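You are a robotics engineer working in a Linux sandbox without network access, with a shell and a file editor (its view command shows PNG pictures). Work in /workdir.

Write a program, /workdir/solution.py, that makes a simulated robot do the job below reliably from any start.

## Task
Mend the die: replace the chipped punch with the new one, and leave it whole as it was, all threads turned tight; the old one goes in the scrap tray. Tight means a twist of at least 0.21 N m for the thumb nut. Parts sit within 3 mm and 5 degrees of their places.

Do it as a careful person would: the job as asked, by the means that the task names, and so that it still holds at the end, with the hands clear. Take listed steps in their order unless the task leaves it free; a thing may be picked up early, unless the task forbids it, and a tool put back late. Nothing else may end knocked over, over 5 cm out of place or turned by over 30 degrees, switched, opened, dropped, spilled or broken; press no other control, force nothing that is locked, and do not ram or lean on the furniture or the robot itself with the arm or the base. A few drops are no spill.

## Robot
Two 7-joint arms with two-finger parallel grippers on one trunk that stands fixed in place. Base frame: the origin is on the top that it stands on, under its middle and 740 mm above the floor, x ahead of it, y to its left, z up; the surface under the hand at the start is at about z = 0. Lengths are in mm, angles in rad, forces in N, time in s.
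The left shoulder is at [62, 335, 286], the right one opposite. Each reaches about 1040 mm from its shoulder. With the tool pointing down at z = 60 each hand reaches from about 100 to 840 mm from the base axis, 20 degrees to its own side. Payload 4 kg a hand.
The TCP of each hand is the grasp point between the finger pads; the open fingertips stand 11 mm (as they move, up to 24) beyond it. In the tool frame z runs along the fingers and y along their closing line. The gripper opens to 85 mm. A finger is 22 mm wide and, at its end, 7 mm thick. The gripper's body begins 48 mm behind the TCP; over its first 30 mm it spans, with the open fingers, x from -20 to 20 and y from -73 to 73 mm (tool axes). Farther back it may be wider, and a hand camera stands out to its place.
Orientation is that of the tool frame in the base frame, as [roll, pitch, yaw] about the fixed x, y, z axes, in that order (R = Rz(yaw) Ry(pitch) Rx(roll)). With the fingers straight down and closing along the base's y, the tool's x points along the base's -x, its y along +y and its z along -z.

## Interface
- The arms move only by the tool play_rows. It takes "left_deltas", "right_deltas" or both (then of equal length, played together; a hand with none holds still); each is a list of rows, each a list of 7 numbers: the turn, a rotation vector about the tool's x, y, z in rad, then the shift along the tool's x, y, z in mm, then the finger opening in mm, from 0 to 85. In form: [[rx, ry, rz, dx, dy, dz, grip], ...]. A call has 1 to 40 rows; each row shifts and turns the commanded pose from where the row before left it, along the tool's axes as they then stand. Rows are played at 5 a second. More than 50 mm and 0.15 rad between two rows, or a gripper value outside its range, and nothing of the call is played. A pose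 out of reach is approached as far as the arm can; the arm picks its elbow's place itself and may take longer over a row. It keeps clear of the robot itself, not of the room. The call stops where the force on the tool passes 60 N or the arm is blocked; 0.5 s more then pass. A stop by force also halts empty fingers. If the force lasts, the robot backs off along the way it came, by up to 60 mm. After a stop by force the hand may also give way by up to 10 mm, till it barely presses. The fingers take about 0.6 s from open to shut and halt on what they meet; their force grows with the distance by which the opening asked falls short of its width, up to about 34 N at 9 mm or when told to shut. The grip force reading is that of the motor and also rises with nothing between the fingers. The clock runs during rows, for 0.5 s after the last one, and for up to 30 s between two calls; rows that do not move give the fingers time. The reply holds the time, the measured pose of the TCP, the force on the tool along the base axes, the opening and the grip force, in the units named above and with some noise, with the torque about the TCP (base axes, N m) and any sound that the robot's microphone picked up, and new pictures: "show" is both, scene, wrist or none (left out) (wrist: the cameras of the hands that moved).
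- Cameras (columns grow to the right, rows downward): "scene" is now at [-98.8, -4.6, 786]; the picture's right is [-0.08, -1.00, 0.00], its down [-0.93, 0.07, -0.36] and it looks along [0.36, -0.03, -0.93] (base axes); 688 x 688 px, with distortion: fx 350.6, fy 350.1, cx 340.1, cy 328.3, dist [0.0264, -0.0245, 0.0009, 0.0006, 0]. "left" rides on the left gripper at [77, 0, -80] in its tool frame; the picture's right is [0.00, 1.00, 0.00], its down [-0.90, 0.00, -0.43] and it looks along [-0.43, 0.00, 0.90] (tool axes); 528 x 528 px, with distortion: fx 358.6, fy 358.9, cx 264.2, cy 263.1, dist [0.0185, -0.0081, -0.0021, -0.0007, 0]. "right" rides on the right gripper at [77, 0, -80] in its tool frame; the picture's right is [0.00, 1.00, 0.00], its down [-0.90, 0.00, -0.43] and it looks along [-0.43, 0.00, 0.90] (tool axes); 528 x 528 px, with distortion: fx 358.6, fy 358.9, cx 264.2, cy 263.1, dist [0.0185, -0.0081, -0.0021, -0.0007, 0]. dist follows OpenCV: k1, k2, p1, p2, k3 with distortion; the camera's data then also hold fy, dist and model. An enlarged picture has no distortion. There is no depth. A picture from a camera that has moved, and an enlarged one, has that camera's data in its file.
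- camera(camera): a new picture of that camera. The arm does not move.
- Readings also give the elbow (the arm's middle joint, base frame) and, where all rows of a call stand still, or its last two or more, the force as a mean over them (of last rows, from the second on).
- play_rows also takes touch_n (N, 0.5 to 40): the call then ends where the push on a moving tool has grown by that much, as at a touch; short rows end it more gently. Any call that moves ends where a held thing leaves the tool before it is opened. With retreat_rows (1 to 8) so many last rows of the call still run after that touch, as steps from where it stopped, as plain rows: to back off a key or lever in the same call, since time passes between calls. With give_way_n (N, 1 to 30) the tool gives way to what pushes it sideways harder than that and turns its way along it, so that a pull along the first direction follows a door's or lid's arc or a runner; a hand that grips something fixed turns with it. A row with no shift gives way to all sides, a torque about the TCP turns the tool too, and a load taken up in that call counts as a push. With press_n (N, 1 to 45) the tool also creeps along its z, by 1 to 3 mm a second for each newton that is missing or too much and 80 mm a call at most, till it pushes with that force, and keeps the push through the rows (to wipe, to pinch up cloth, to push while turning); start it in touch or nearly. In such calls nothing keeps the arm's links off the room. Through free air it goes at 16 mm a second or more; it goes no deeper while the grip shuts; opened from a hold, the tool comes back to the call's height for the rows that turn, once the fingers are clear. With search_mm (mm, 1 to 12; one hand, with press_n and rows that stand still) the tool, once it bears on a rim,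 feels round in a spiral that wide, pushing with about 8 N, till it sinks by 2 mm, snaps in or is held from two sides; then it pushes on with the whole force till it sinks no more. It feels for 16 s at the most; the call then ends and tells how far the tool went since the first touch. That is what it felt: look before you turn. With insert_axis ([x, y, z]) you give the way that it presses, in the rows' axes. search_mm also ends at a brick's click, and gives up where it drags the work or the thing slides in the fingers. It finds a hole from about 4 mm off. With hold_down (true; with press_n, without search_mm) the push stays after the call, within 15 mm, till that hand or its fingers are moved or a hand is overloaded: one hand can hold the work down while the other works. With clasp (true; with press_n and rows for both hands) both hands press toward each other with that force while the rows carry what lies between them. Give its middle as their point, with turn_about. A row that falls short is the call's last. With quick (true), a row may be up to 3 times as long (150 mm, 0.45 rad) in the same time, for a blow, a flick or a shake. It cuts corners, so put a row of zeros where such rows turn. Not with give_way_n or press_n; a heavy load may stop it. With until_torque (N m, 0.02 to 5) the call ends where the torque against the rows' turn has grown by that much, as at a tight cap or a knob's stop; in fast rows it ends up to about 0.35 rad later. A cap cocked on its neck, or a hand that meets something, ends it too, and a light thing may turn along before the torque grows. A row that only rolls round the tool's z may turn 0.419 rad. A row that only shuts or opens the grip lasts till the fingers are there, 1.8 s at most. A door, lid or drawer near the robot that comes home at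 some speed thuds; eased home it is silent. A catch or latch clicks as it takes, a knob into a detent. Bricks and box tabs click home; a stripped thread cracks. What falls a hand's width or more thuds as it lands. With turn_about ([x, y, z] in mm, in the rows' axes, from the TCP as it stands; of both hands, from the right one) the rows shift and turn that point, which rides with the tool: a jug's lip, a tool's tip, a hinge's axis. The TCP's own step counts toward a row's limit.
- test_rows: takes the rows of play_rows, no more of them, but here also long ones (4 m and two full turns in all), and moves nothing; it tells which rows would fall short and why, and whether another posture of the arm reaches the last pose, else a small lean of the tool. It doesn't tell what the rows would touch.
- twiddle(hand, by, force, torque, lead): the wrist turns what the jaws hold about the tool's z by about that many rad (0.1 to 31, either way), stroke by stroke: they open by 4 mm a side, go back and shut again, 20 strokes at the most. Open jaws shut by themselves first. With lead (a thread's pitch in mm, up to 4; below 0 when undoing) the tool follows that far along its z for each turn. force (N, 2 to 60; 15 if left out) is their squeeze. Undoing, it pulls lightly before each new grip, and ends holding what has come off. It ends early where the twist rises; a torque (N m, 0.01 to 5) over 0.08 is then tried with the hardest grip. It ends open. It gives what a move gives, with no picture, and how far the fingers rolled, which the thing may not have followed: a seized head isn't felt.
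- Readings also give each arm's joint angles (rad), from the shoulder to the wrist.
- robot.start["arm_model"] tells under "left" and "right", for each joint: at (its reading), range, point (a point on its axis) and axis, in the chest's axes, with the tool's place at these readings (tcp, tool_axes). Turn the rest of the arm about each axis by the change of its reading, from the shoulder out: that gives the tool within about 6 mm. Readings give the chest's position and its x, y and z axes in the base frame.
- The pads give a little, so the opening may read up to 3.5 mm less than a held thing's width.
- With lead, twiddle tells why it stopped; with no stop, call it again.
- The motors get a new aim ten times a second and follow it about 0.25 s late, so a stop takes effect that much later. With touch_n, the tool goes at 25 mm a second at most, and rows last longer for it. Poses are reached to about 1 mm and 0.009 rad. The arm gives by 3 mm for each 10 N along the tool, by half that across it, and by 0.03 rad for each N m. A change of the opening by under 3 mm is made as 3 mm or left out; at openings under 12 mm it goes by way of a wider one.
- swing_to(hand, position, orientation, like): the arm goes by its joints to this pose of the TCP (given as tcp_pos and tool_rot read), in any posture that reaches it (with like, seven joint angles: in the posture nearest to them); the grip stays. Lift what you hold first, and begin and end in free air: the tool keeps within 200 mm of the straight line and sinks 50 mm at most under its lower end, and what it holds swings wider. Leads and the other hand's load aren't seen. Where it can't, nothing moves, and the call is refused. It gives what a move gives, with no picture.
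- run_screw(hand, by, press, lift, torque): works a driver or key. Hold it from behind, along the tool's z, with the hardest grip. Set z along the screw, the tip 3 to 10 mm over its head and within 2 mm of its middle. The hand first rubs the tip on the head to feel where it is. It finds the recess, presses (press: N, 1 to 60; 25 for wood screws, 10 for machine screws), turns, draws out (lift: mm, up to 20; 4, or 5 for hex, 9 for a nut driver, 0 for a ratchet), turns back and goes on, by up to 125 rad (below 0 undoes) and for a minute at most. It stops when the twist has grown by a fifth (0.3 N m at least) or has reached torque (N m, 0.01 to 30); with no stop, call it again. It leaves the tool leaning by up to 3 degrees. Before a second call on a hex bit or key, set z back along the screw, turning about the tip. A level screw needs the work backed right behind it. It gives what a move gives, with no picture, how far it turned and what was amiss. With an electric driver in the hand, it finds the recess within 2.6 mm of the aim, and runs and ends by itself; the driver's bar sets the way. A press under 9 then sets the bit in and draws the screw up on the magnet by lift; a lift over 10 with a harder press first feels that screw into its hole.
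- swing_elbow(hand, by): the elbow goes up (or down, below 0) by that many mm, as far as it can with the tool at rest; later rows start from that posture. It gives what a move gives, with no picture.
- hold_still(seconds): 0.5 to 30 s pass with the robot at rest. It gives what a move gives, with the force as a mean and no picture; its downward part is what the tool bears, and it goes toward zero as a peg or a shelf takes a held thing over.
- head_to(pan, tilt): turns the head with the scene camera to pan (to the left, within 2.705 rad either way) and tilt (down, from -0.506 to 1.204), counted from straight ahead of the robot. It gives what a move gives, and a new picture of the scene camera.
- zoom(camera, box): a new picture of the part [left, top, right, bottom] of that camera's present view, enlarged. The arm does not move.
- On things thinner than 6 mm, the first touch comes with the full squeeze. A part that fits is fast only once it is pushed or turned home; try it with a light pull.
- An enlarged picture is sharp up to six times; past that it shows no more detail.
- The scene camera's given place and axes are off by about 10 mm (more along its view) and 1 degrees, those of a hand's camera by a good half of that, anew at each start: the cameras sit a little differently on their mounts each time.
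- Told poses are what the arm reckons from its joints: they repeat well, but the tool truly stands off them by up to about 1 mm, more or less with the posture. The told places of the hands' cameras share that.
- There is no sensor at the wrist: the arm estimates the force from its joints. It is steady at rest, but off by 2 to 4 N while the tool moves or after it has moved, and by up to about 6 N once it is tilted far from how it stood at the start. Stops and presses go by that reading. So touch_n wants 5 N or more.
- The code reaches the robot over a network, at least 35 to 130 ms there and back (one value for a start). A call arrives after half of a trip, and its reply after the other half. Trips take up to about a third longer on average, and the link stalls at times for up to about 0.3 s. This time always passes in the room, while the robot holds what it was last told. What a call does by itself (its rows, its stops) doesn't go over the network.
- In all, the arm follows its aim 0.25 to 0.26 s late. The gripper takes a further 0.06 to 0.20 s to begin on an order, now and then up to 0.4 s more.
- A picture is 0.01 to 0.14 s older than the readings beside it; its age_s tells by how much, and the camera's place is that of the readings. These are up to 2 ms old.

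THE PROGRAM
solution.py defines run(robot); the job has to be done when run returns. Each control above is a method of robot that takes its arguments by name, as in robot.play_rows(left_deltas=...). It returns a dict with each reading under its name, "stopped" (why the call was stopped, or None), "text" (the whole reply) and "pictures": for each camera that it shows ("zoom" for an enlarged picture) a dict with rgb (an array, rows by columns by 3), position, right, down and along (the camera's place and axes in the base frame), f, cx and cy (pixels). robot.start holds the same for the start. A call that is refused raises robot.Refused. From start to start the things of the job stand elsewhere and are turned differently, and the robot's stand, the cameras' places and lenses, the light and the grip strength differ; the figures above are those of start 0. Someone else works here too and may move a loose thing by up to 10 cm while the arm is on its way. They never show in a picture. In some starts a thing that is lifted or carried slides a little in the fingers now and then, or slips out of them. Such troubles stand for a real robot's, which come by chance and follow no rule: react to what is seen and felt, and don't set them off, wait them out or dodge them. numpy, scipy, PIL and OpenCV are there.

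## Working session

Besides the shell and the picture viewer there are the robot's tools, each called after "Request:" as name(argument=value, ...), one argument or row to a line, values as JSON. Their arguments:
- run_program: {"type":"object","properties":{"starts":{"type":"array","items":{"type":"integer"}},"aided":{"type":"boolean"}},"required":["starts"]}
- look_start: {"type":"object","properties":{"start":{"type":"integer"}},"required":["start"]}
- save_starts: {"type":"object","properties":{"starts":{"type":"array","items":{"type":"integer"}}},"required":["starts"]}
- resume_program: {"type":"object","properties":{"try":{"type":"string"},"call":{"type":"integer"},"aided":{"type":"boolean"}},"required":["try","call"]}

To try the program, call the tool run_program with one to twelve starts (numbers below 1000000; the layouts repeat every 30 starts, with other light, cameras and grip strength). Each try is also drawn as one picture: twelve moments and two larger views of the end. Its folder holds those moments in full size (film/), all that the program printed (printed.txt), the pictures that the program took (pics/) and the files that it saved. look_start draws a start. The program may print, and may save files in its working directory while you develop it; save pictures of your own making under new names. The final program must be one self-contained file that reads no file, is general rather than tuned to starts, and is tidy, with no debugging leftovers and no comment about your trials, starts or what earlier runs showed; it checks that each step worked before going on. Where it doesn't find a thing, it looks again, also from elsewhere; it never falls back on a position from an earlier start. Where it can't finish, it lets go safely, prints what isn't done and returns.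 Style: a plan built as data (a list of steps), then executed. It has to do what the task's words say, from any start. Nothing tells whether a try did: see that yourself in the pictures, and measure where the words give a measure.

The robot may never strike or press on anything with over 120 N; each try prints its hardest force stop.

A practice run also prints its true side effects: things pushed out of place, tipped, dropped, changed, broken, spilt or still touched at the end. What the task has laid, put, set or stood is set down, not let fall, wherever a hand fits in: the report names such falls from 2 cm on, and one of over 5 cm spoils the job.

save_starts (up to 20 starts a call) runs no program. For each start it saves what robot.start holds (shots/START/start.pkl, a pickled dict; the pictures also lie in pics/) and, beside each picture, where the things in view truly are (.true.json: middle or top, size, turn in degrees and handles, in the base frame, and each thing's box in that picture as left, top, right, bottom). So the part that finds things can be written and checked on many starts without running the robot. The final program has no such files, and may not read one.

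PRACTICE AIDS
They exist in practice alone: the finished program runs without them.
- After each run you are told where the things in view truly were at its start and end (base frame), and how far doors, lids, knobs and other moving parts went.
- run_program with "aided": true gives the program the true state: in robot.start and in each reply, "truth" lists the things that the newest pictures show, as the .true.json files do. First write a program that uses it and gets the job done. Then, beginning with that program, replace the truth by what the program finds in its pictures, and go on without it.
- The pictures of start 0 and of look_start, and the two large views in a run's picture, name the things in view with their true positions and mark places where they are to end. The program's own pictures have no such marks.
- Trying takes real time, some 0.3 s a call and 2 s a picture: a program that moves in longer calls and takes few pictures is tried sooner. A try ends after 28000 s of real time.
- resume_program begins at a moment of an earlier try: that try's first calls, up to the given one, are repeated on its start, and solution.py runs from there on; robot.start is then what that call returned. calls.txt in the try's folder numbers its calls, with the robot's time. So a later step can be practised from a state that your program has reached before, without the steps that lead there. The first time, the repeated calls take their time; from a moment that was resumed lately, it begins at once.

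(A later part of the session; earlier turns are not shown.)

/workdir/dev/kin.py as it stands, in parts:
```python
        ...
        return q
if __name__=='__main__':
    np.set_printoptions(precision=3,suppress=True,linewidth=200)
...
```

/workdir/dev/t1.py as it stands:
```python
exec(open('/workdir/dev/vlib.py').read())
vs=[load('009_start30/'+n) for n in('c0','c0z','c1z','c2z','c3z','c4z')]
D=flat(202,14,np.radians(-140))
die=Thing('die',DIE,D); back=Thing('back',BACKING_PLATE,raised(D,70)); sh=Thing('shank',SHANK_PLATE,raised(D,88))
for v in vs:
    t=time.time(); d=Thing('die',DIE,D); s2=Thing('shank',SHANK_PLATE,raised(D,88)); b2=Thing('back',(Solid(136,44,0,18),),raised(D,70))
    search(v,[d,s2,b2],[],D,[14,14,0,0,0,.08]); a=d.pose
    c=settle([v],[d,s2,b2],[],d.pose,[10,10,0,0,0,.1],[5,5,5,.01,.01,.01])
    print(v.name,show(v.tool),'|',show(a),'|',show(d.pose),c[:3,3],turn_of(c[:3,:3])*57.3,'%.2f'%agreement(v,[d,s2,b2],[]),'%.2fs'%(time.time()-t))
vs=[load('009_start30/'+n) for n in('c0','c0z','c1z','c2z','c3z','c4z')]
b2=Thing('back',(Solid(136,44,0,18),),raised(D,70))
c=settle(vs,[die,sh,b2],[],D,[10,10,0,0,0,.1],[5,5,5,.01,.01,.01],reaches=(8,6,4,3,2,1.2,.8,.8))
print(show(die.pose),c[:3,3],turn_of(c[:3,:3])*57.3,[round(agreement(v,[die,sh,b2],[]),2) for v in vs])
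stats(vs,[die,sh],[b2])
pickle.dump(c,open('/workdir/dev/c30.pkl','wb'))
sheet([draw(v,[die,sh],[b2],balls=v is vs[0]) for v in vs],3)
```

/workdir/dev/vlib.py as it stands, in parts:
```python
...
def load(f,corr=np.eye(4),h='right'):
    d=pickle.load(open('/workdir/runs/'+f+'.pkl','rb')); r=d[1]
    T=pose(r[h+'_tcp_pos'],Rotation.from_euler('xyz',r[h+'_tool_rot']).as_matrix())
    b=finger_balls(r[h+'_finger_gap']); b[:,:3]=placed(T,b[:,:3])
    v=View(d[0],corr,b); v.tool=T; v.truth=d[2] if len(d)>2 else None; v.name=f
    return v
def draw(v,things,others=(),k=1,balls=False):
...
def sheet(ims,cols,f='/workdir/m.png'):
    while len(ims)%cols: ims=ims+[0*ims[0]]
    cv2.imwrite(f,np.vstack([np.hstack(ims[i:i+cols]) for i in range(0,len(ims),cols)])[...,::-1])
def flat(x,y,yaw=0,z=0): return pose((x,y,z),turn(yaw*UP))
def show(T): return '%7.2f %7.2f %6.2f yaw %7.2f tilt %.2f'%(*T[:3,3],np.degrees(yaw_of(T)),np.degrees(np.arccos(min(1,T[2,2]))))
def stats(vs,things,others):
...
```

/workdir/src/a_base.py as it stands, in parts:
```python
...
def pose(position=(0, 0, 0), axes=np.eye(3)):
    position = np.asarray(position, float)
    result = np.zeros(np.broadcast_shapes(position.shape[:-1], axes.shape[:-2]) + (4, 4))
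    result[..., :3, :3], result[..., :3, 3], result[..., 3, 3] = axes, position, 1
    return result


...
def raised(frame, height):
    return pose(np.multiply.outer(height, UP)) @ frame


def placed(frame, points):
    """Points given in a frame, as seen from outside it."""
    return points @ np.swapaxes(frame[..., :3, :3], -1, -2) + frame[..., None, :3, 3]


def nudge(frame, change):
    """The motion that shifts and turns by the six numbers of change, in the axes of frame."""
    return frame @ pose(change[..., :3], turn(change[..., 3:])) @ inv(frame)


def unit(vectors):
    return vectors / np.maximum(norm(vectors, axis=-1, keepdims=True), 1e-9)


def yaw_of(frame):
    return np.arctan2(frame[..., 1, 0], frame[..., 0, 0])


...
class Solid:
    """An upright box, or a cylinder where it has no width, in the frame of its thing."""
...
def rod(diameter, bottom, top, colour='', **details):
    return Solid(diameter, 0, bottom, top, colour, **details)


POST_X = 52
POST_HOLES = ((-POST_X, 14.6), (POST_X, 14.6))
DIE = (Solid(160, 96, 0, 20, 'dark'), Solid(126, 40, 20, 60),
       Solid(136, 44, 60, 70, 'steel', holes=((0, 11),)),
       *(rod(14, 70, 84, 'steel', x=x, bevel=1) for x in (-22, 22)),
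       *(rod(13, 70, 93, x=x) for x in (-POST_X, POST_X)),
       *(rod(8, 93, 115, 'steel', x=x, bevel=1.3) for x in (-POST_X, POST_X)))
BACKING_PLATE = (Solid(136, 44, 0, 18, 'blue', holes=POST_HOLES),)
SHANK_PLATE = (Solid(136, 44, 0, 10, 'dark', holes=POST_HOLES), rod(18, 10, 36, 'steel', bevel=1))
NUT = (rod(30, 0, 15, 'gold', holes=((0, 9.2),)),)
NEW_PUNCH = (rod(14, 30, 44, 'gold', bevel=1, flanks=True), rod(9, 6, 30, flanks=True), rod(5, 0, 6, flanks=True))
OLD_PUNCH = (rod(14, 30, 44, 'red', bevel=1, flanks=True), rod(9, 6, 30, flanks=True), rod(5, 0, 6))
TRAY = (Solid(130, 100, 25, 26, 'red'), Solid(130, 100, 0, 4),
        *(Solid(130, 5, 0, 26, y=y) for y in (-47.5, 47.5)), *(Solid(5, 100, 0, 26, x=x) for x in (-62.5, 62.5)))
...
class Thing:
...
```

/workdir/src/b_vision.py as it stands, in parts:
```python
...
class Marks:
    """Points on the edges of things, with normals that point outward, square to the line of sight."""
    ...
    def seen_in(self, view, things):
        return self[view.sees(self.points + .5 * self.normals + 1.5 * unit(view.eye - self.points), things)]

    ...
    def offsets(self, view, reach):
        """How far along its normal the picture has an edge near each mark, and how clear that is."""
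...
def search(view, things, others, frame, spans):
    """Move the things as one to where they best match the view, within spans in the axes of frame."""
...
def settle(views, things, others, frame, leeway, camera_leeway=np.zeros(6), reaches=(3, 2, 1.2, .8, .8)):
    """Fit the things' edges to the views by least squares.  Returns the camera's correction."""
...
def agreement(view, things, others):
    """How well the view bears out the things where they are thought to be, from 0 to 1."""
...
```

View /workdir/m.png

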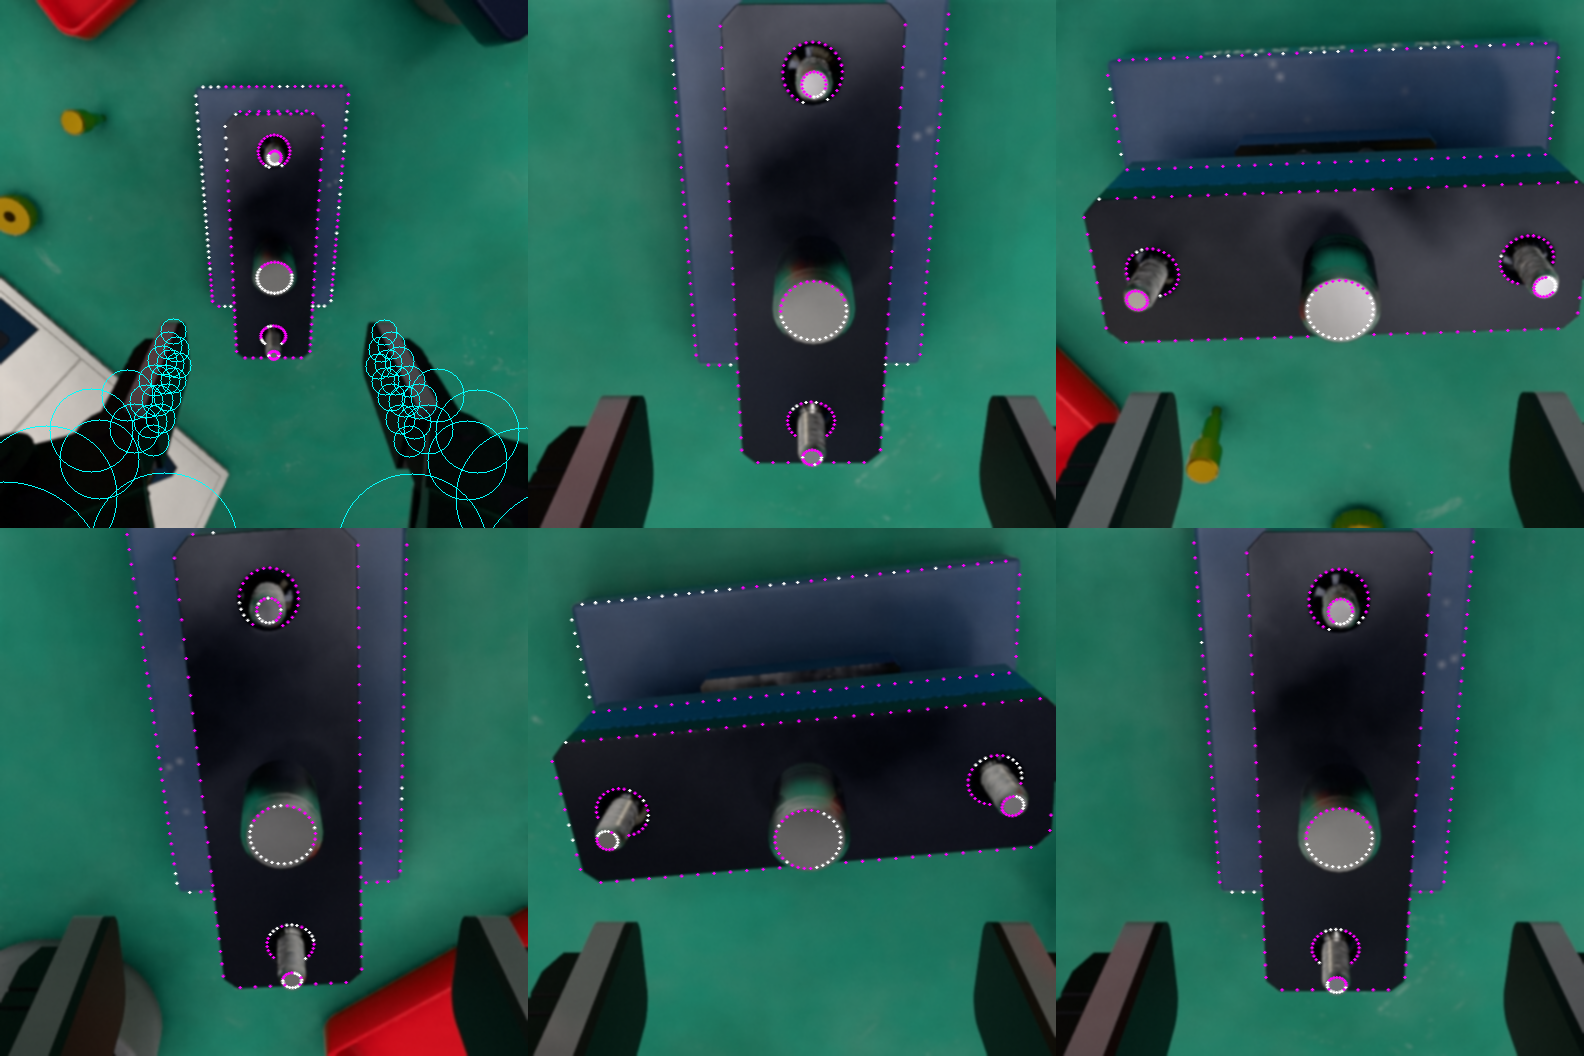

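```bash
cd /workdir && cat > dev/t2.py <<'EOF'
exec(open('/workdir/dev/vlib.py').read())
from dataclasses import replace
def dims(vs,t,i,others,free=(0,1,2,3),hole=None):
    s=t.solids[i]
    if hole is not None: s0=s; s=rod(s.holes[hole][1],s.top-1,s.top,s.colour,x=s.holes[hole][0])
    else: s=replace(s,holes=(),flanks=False)
    rest=Thing('',tuple(q for j,q in enumerate(t.solids) if j!=i) or (rod(1,-9,-8),),t.pose)
    for reach in(2,1.5,1,.8,.7):
        A=[];b=[];W=[]
        for v in vs:
            th=Thing('',(s,),t.pose); m=Marks.of([th],v.eye).seen_in(v,[th,rest]+others)
            if len(m)<4: continue
            e,cl=m.offsets(v,reach); n=m.normals@t.pose[:3,:3]; p=placed(inv(t.pose),m.points)-[s.x,s.y,s.top]
            if s.width:
                ex=np.abs(p[:,0])>s.length/2-s.bevel-.01; rad=np.where(ex[:,None],np.sign(p)*EAST,0); rad2=np.where(~ex[:,None],np.sign(p)*NORTH,0)
            else: rad=unit(p); rad2=0*p
            A.append(np.c_[n,(n*rad).sum(1),(n*rad2).sum(1)]);b.append(e);W.append(cl)
        A,b,W=map(np.concatenate,(A,b,W)); x=np.zeros(5); pr=np.full(5,1e6); pr[list(free)]=1e-2
        for _ in range(8):
            w=W/(1+((b-A@x)/.25)**2); x=np.linalg.solve((A.T*w)@A+np.diag(pr),(A.T*w)@b)
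        s=replace(s,x=s.x+x[0],y=s.y+x[1],top=s.top+x[2],length=s.length+2*x[3],width=s.width+2*x[4]*(s.width>0))
    print(t.name,i,hole,'x %.2f y %.2f top %.2f face %.2f x %.2f'%(s.x,s.y,s.top,s.length-2*s.bevel,s.width and s.width-2*s.bevel),'mad %.2f n %d'%(np.median(np.abs(b-A@x)),len(b)))
if __name__=='__main__':
    c=pickle.load(open('/workdir/dev/c30.pkl','rb'))
    vs=[load('009_start30/'+n,c) for n in('c0z','c1z','c2z','c3z','c4z')]
    D=flat(202.34,13.05,np.radians(-139.84))
    die=Thing('die',DIE,D); back=Thing('back',BACKING_PLATE,raised(D,70)); sh=Thing('shank',SHANK_PLATE,raised(D,88))
    dims(vs,die,0,[back,sh],(0,1,2,3,4)); dims(vs,die,7,[back,sh]); dims(vs,die,8,[back,sh])
    dims(vs,sh,0,[back,die],(0,1,2,3,4)); dims(vs,sh,1,[back,die]); dims(vs,sh,0,[back,die],hole=0); dims(vs,sh,0,[back,die],hole=1)
    vs=[load('009_start30/'+n,c) for n in('pp','ppz','pplow','hole')]
    old=Thing('old',OLD_PUNCH,raised(D,40))
    for v in vs: print(v.name,show(v.tool))
    dims(vs,die,2,[old],(0,1,3,4)); dims(vs,die,3,[old],(0,1,3)); dims(vs,die,4,[old],(0,1,3)); dims(vs[:3],old,0,[die],(0,1,3)); dims(vs[3:],die,2,[],(0,1,3),hole=0)
    ims=[draw(v,[die,old]) for v in vs[:3]]
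    vs=[load('008_start30/'+n,c) for n in('a0','n0_hover','n0_a','n0_low')]
    nuts=[Thing('nut',NUT,D@pose((x,0,98))) for x in(-52,52)]
    for v in vs: print(v.name,show(v.tool))
    for n in nuts: dims(vs,n,0,[die,sh],(0,1,3)); dims(vs,n,0,[die,sh],(0,1,3),hole=0)
    sheet(ims+[draw(v,[die,sh]+nuts,[back]) for v in vs[1:]],3)
EOF
python3 dev/t2.py
```

```text
die 0 None x 0.20 y -0.05 top 20.88 face 157.87 x 95.22 mad 0.13 n 279
die 7 None x -52.14 y -0.09 top 115.13 face 6.21 x 0.00 mad 0.13 n 100
die 8 None x 51.92 y -0.13 top 115.47 face 6.11 x 0.00 mad 0.09 n 100
shank 0 None x -0.03 y 0.01 top 9.95 face 136.36 x 43.97 mad 0.14 n 302
shank 1 None x -0.00 y -0.14 top 36.93 face 17.11 x 0.00 mad 0.11 n 170
shank 0 0 x -52.00 y -0.13 top 10.63 face 14.91 x 0.00 mad 0.15 n 123
shank 0 1 x 51.92 y -0.08 top 10.67 face 14.97 x 0.00 mad 0.09 n 128
009_start30/pp  202.30   13.40 149.60 yaw -140.09 tilt 179.91
009_start30/ppz  202.30   13.40 149.60 yaw -140.09 tilt 179.91
009_start30/pplow  202.50   13.70  95.90 yaw -140.09 tilt 179.91
009_start30/hole  202.60   13.00 184.80 yaw -140.09 tilt 179.91
die 2 None x -0.10 y 0.25 top 70.00 face 136.93 x 44.25 mad 0.08 n 130
die 3 None x -22.45 y 0.20 top 84.00 face 12.09 x 0.00 mad 0.21 n 89
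die 4 None x 21.57 y -0.19 top 84.00 face 12.53 x 0.00 mad 0.18 n 96
old 0 None x 0.35 y 0.24 top 44.00 face 13.92 x 0.00 mad 0.10 n 81
die 2 0 x -0.11 y -0.02 top 70.00 face 11.29 x 0.00 mad 0.04 n 22
008_start30/a0  201.80   13.40 199.70 yaw -140.03 tilt 179.88
008_start30/n0_hover  162.40  -19.40 149.60 yaw -139.97 tilt 179.83
008_start30/n0_a  162.60  -18.60 150.70 yaw  -49.22 tilt 179.69
008_start30/n0_low  162.00  -19.30 123.50 yaw  -49.10 tilt 179.59
nut 0 None x -0.71 y 0.01 top 15.00 face 28.70 x 0.00 mad 0.21 n 73
nut 0 0 x -0.95 y -0.15 top 15.00 face 8.51 x 0.00 mad 0.06 n 28
nut 0 None x -0.78 y -0.62 top 15.00 face 28.77 x 0.00 mad 0.23 n 192
nut 0 0 x -0.68 y -0.71 top 15.00 face 8.71 x 0.00 mad 0.22 n 69
```

View /workdir/m.png

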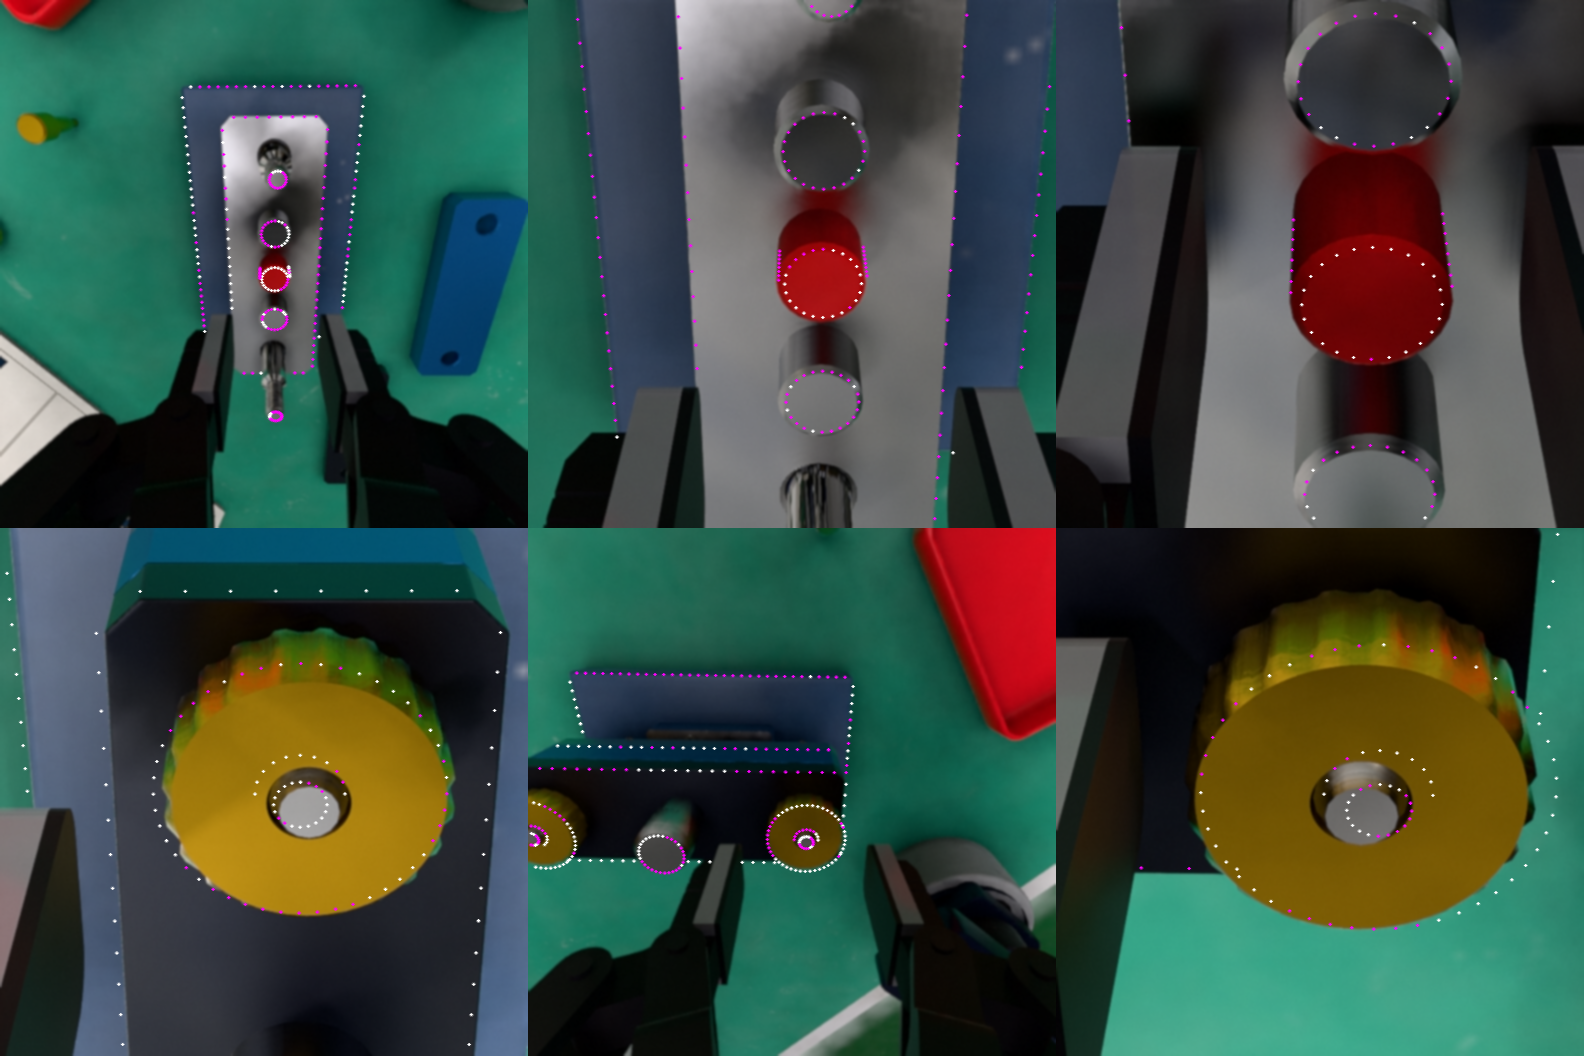

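```bash
cd /workdir && python3 - <<'EOF'
import re
s=open('src/a_base.py').read()
s=s.replace("POST_HOLES = ((-POST_X, 14.6), (POST_X, 14.6))","POST_HOLES = ((-POST_X, 14.8), (POST_X, 14.8))")
s=s.replace("Solid(160, 96, 0, 20, 'dark')","Solid(160, 96, 0, 20, 'dark', bevel=.4)").replace("holes=((0, 11),)","holes=((0, 11.2),)")
s=s.replace("x=x, bevel=1) for x in (-22","x=x, bevel=.9) for x in (-22").replace("rod(8, 93, 115, 'steel', x=x, bevel=1.3)","rod(8, 93, 115, 'steel', x=x, bevel=.9)")
s=s.replace("rod(18, 10, 36, 'steel', bevel=1)","rod(18, 10, 36.7, 'steel', bevel=.4)").replace("rod(30, 0, 15, 'gold', holes=((0, 9.2),))","rod(30, 0, 15, 'gold', bevel=.7, holes=((0, 8.6),))")
s=s.replace("'red', bevel=1, flanks","'red', flanks")
open('src/a_base.py','w').write(s)
EOF
python3 dev/t1.py | tail -18 | head -1; cat > dev/t3.py <<'EOF'
__name__='x'
exec(open('/workdir/dev/t2.py').read())
c=pickle.load(open('/workdir/dev/c30.pkl','rb'))
def tr(v,name,k=0):
    t=[t for t in v.truth if t['name']==name][k]; z=t['foot_top_z'][0] if 'foot_top_z' in t else 0
    return flat(*t.get('centre',t.get('top'))[:2],np.radians(t['yaw']),z)
v=load('010_start30/new_hov',c); print([t['name'] for t in v.truth])
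ims=[]
def test(f,name,solids,k=0,held=False,others=()):
    v=load(f,c); T=tr(v,name,k); t=Thing(name,solids,nudge(T,np.array([3,-3,0,0,0,.03]))@T if not held else T); t0=time.time()
    rnd=not solids[0].width
    if held:
        F=v.tool@pose((0,0,15)); search(v,[t],[],F,[8,3,8,0,.2,0]) if 0 else search(v,[t],[],F,[8,0,8,0,.2,0]); settle([v],[t],[],F,[5,2,5,.02,.2,.02])
    else:
        search(v,[t],list(others),t.pose,[12,12,0,0,0,0 if rnd else .1]); settle([v],[t],list(others),t.pose,[5,5,0,0,0,.1])
    print('%-26s %-14s'%(f,name),show(t.pose),'| true',T[:3,3],'%.0f'%np.degrees(yaw_of(T)),'ag %.2f'%agreement(v,[t],list(others)),'%.2fs'%(time.time()-t0), (placed(inv(v.tool),t.pose[None,:3,3])[0] if held else ''))
    return v,t
R='010_start30/'
vs=[]
for f in('new_hov','new_hovz','new_low'):
    v,t=test(R+f,'punch',NEW_PUNCH); vs.append(v)
dims(vs,t,0,[],(0,1,3)); stats(vs,[t],[]); ims.append(draw(v,[t]))
test(R+'old_stand','chipped punch',OLD_PUNCH)
v,t=test(R+'nut0_hov','thumb nut',NUT); dims([v],t,0,[],(0,1,3)); dims([v],t,0,[],(0,1,3),hole=0)
v,t=test(R+'back_park','backing plate',BACKING_PLATE); stats([v],[t],[])
v,t=test(R+'shank_park','shank plate',SHANK_PLATE)
v,t=test('009_start30/sc2z','scrap tray',TRAY); dims([v],t,0,[],(0,1,3,4)); ims.append(draw(v,[t]))
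for f,n,s,k in(('new_held','punch',NEW_PUNCH,0),('new_over','punch',NEW_PUNCH,0),('back_over','backing plate',BACKING_PLATE,0),('shank_over','shank plate',SHANK_PLATE,0),('nut0_over','thumb nut',NUT,0),('nut1_over','thumb nut',NUT,-1)):
    v,t=test(R+f,n,s,k,True)
    if f not in('nut1_over','new_over'): ims.append(draw(v,[t]))
sheet(ims,3)
EOF
python3 dev/t3.py
```

```text
009_start30/c4z  202.80   13.20 189.30 yaw -139.86 tilt 179.91 |  201.19   17.38   0.00 yaw -140.00 tilt 0.00 |  200.27   16.21   0.00 yaw -139.89 tilt 0.00 [0.08 0.08 0.68] [ 0.19 -0.22 -0.11] 0.95 0.12s
['die base', 'die spring', 'die spring', 'punch plate', 'punch', 'backing plate', 'shank plate', 'thumb nut', 'thumb nut', 'chipped punch', 'scrap tray', 'scrap tray', 'leaflet']
010_start30/new_hov        punch           231.12 -115.91   0.00 yaw  127.40 tilt 0.00 | true [ 230. -116.    0.] 126 ag 0.61 0.01s 
010_start30/new_hovz       punch           231.09 -115.58   0.00 yaw  127.61 tilt 0.00 | true [ 230. -116.    0.] 126 ag 0.64 0.01s 
010_start30/new_low        punch           231.32 -115.34  -0.00 yaw  127.76 tilt 0.00 | true [ 230. -116.    0.] 126 ag 0.75 0.02s 
punch 0 None x -0.05 y 0.29 top 44.00 face 12.12 x 0.00 mad 0.13 n 72
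punch 14 44 0 c0 -0.08/0.50  0.00/0.32  0.06/0.03
punch 14 44 0 c1 -0.55/0.26 -0.00/0.04  0.14/0.06
punch 14 44 0 c2  0.18/0.33  0.06/0.08  0.01/0.01
punch 9 30 0 c0 -0.58/0.75  0.00/0.04 -0.48/0.19
punch 9 30 0 c1 -0.32/0.05  0.09/0.05  0.06/0.07
010_start30/old_stand      chipped punch   299.61  -71.22  -0.00 yaw -138.52 tilt 0.00 | true [300. -71.   0.] -140 ag 0.76 0.01s 
010_start30/nut0_hov       thumb nut       324.77 -199.70   0.00 yaw -137.28 tilt 0.00 | true [ 329. -200.    0.] -139 ag 0.00 0.00s Traceback (most recent call last):
  File "/workdir/dev/t3.py", line 24, in <module>
    v,t=test(R+'nut0_hov','thumb nut',NUT); dims([v],t,0,[],(0,1,3)); dims([v],t,0,[],(0,1,3),hole=0)
                                            ~~~~^^^^^^^^^^^^^^^^^^^^
  File "<string>", line 18, in dims
ValueError: need at least one array to concatenate
```

View /workdir/m.png

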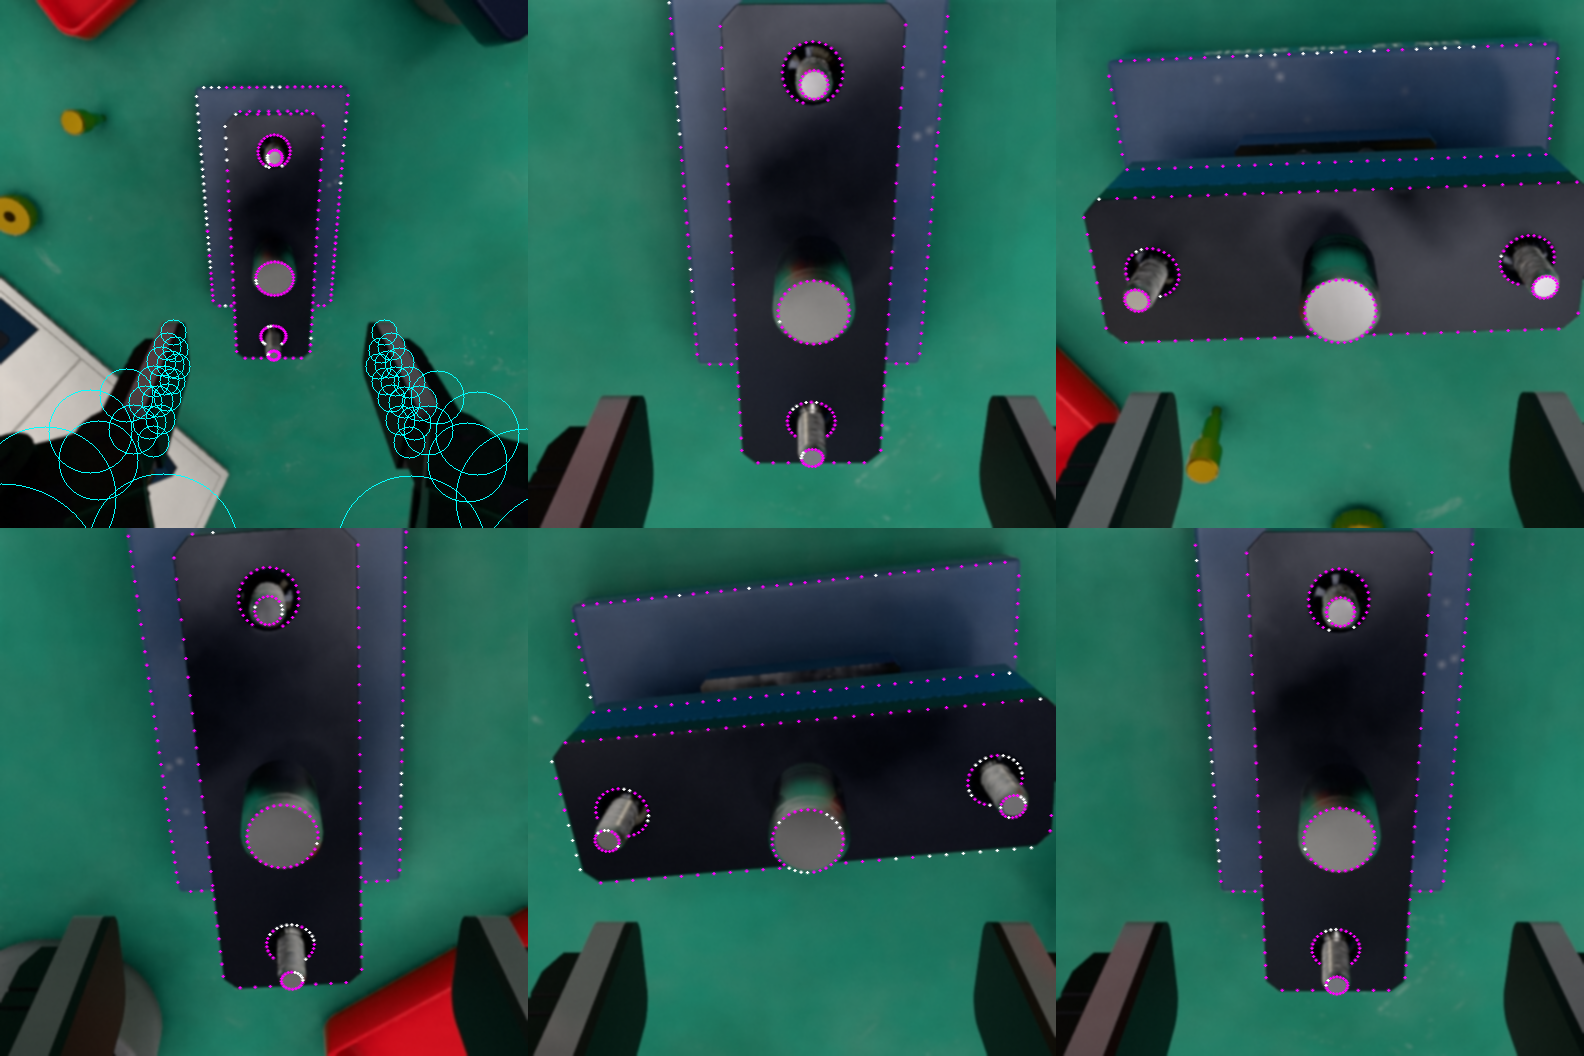

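```bash
cd /workdir && sed -i "s/test(R+'nut0_hov','thumb nut',NUT)/test(R+'nut0_hov','thumb nut',NUT,-1)/; s/('nut0_over','thumb nut',NUT,0),('nut1_over','thumb nut',NUT,-1)/('nut0_over','thumb nut',NUT,-1),('nut1_over','thumb nut',NUT,0)/" dev/t3.py && python3 dev/t3.py | tail -n +12
```

```text
010_start30/nut0_hov       thumb nut       331.13 -130.84  -0.00 yaw -153.28 tilt 0.00 | true [ 330. -131.    0.] -155 ag 0.94 0.01s 
thumb nut 0 None x -0.04 y -0.00 top 15.00 face 28.30 x 0.00 mad 0.02 n 48
thumb nut 0 0 x 0.01 y 0.00 top 15.00 face 8.71 x 0.00 mad 0.01 n 20
010_start30/back_park      backing plate   151.57  149.42   0.00 yaw -139.88 tilt 0.00 | true [152. 150.   0.] -140 ag 0.88 0.09s 
backing plate 136 18 0 c0  0.10/0.09
backing plate 136 18 0 c1  0.10/0.07
backing plate 136 18 0 c2  0.02/0.06
backing plate 136 18 0 c3  0.09/0.03
backing plate 136 18 0 c4  0.34/0.10
backing plate 136 18 0 c5  0.23/0.07
010_start30/shank_park     shank plate     302.20  188.34   0.00 yaw -139.89 tilt 0.00 | true [302. 189.   0.] -140 ag 0.82 0.06s Traceback (most recent call last):
  File "/workdir/dev/t3.py", line 27, in <module>
    v,t=test('009_start30/sc2z','scrap tray',TRAY); dims([v],t,0,[],(0,1,3,4)); ims.append(draw(v,[t]))
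        ~~~~^^^^^^^^^^^^^^^^^^^^^^^^^^^^^^^^^^^^^^
  File "/workdir/dev/t3.py", line 10, in test
    v=load(f,c); T=tr(v,name,k); t=Thing(name,solids,nudge(T,np.array([3,-3,0,0,0,.03]))@T if not held else T); t0=time.time()
  File "<string>", line 15, in load
KeyError: 'right_tcp_pos'
```

View /workdir/m.png

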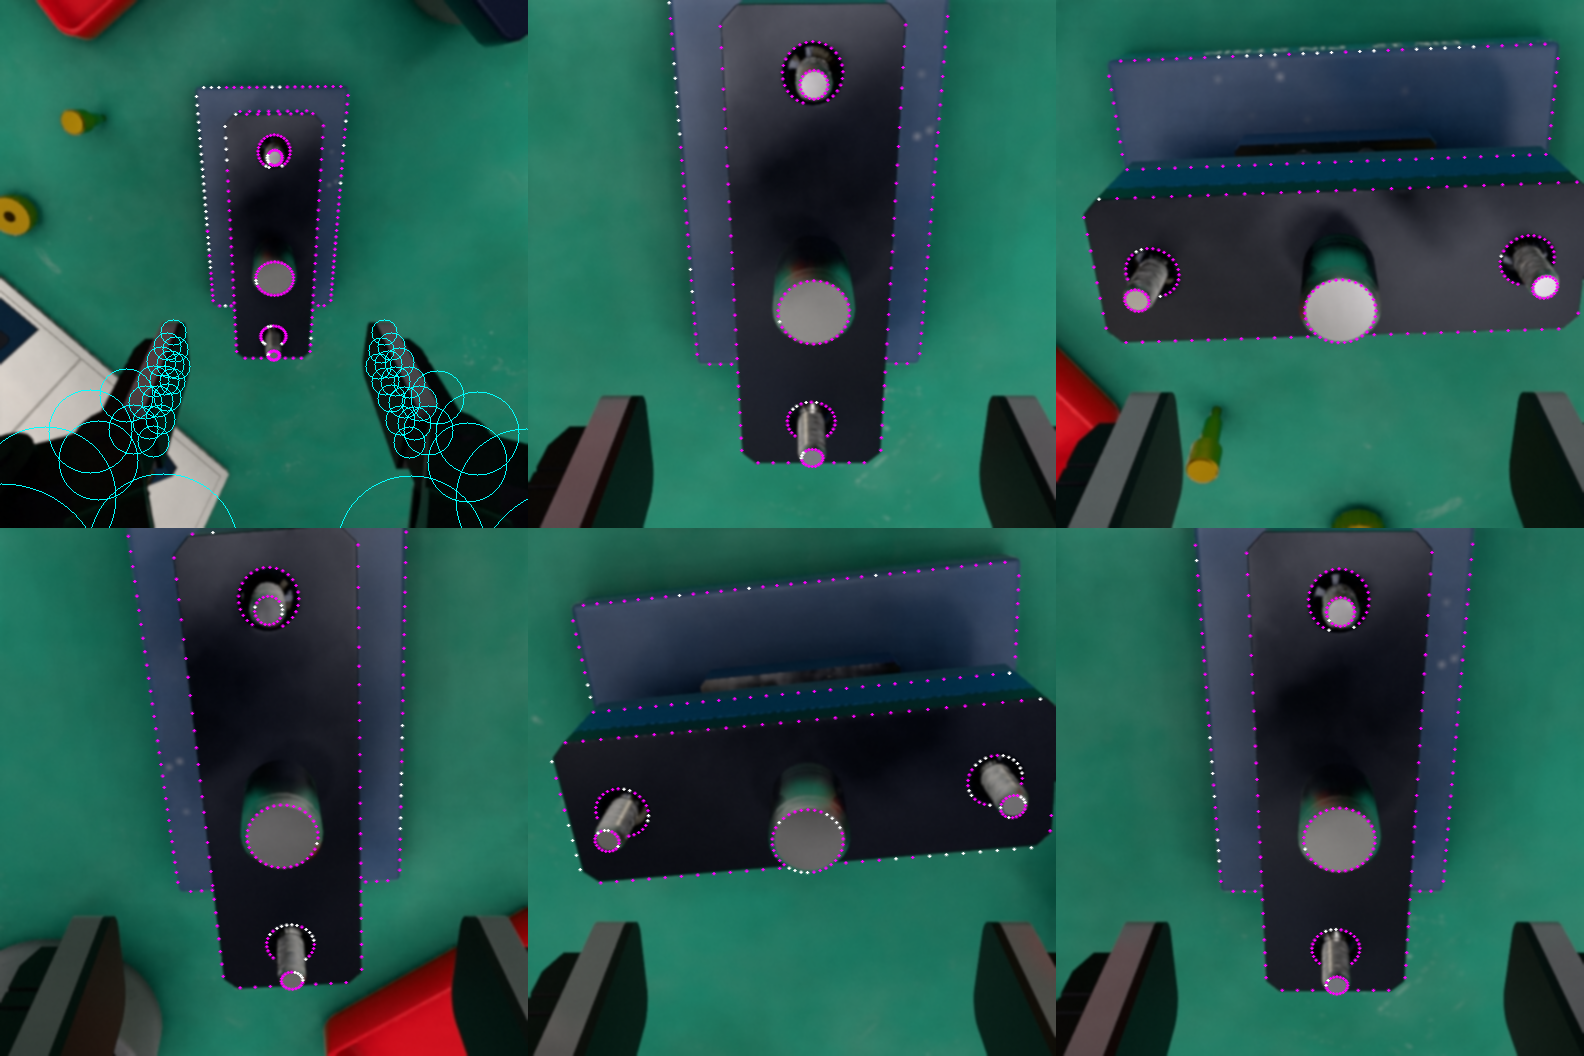

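```bash
cd /workdir && sed -i "s/^v,t=test('009_start30\/sc2z'.*/v,t=test(R+'new_hov','scrap tray',TRAY); dims([v],t,0,[],(3,4)); ims.append(draw(v,[t]))/" dev/t3.py && sed -i "s/rod(30, 0, 15, 'gold', bevel=.7, holes=((0, 8.6),))/rod(30, 0, 15, 'gold', bevel=.8, holes=((0, 8.7),))/; s/((-POST_X, 14.8), (POST_X, 14.8))/((-POST_X, 14.5), (POST_X, 14.5))/" src/a_base.py && rm m.png; python3 dev/t3.py | tail -n 8; python3 -c "
import cv2; im=cv2.imread('m.png'); cv2.imwrite('m.png',cv2.resize(im,None,fx=.75,fy=.75,interpolation=cv2.INTER_AREA))"
```

```text
010_start30/new_hov        scrap tray      123.04 -172.53  -0.00 yaw  -16.86 tilt 0.00 | true [ 123. -172.    0.] -17 ag 0.95 0.04s 
scrap tray 0 None x -0.00 y 0.00 top 26.00 face 130.00 x 100.00 mad 0.03 n 37
010_start30/new_held       punch           229.18 -117.79 132.64 yaw  125.05 tilt 0.52 | true [ 231. -116.  129.] 125 ag 0.63 0.02s [ 1.23 -0.26 53.07]
010_start30/new_over       punch           202.29   13.44  81.67 yaw  125.06 tilt 1.34 | true [203.  14.  78.] 125 ag 0.98 0.02s [ 0.71 -0.2  53.03]
010_start30/back_over      backing plate   201.48   11.65 131.46 yaw -140.05 tilt 0.02 | true [201.  12. 131.] -140 ag 0.93 0.10s [ 2.24 -0.44 24.25]
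010_start30/shank_over     shank plate     202.12   11.82 131.27 yaw -140.12 tilt 0.24 | true [202.  13. 131.] -140 ag 0.87 0.11s [ 1.64 -1.2  23.23]
010_start30/nut0_over      thumb nut       164.13  -19.46 134.32 yaw -155.00 tilt 0.19 | true [164. -19. 134.] -155 ag 0.97 0.02s [-1.45 -0.89 25.48]
010_start30/nut1_over      thumb nut       241.15   47.27 134.68 yaw -139.00 tilt 0.80 | true [241.  47. 135.] -139 ag 0.97 0.03s [-0.54 -0.06 24.52]
```

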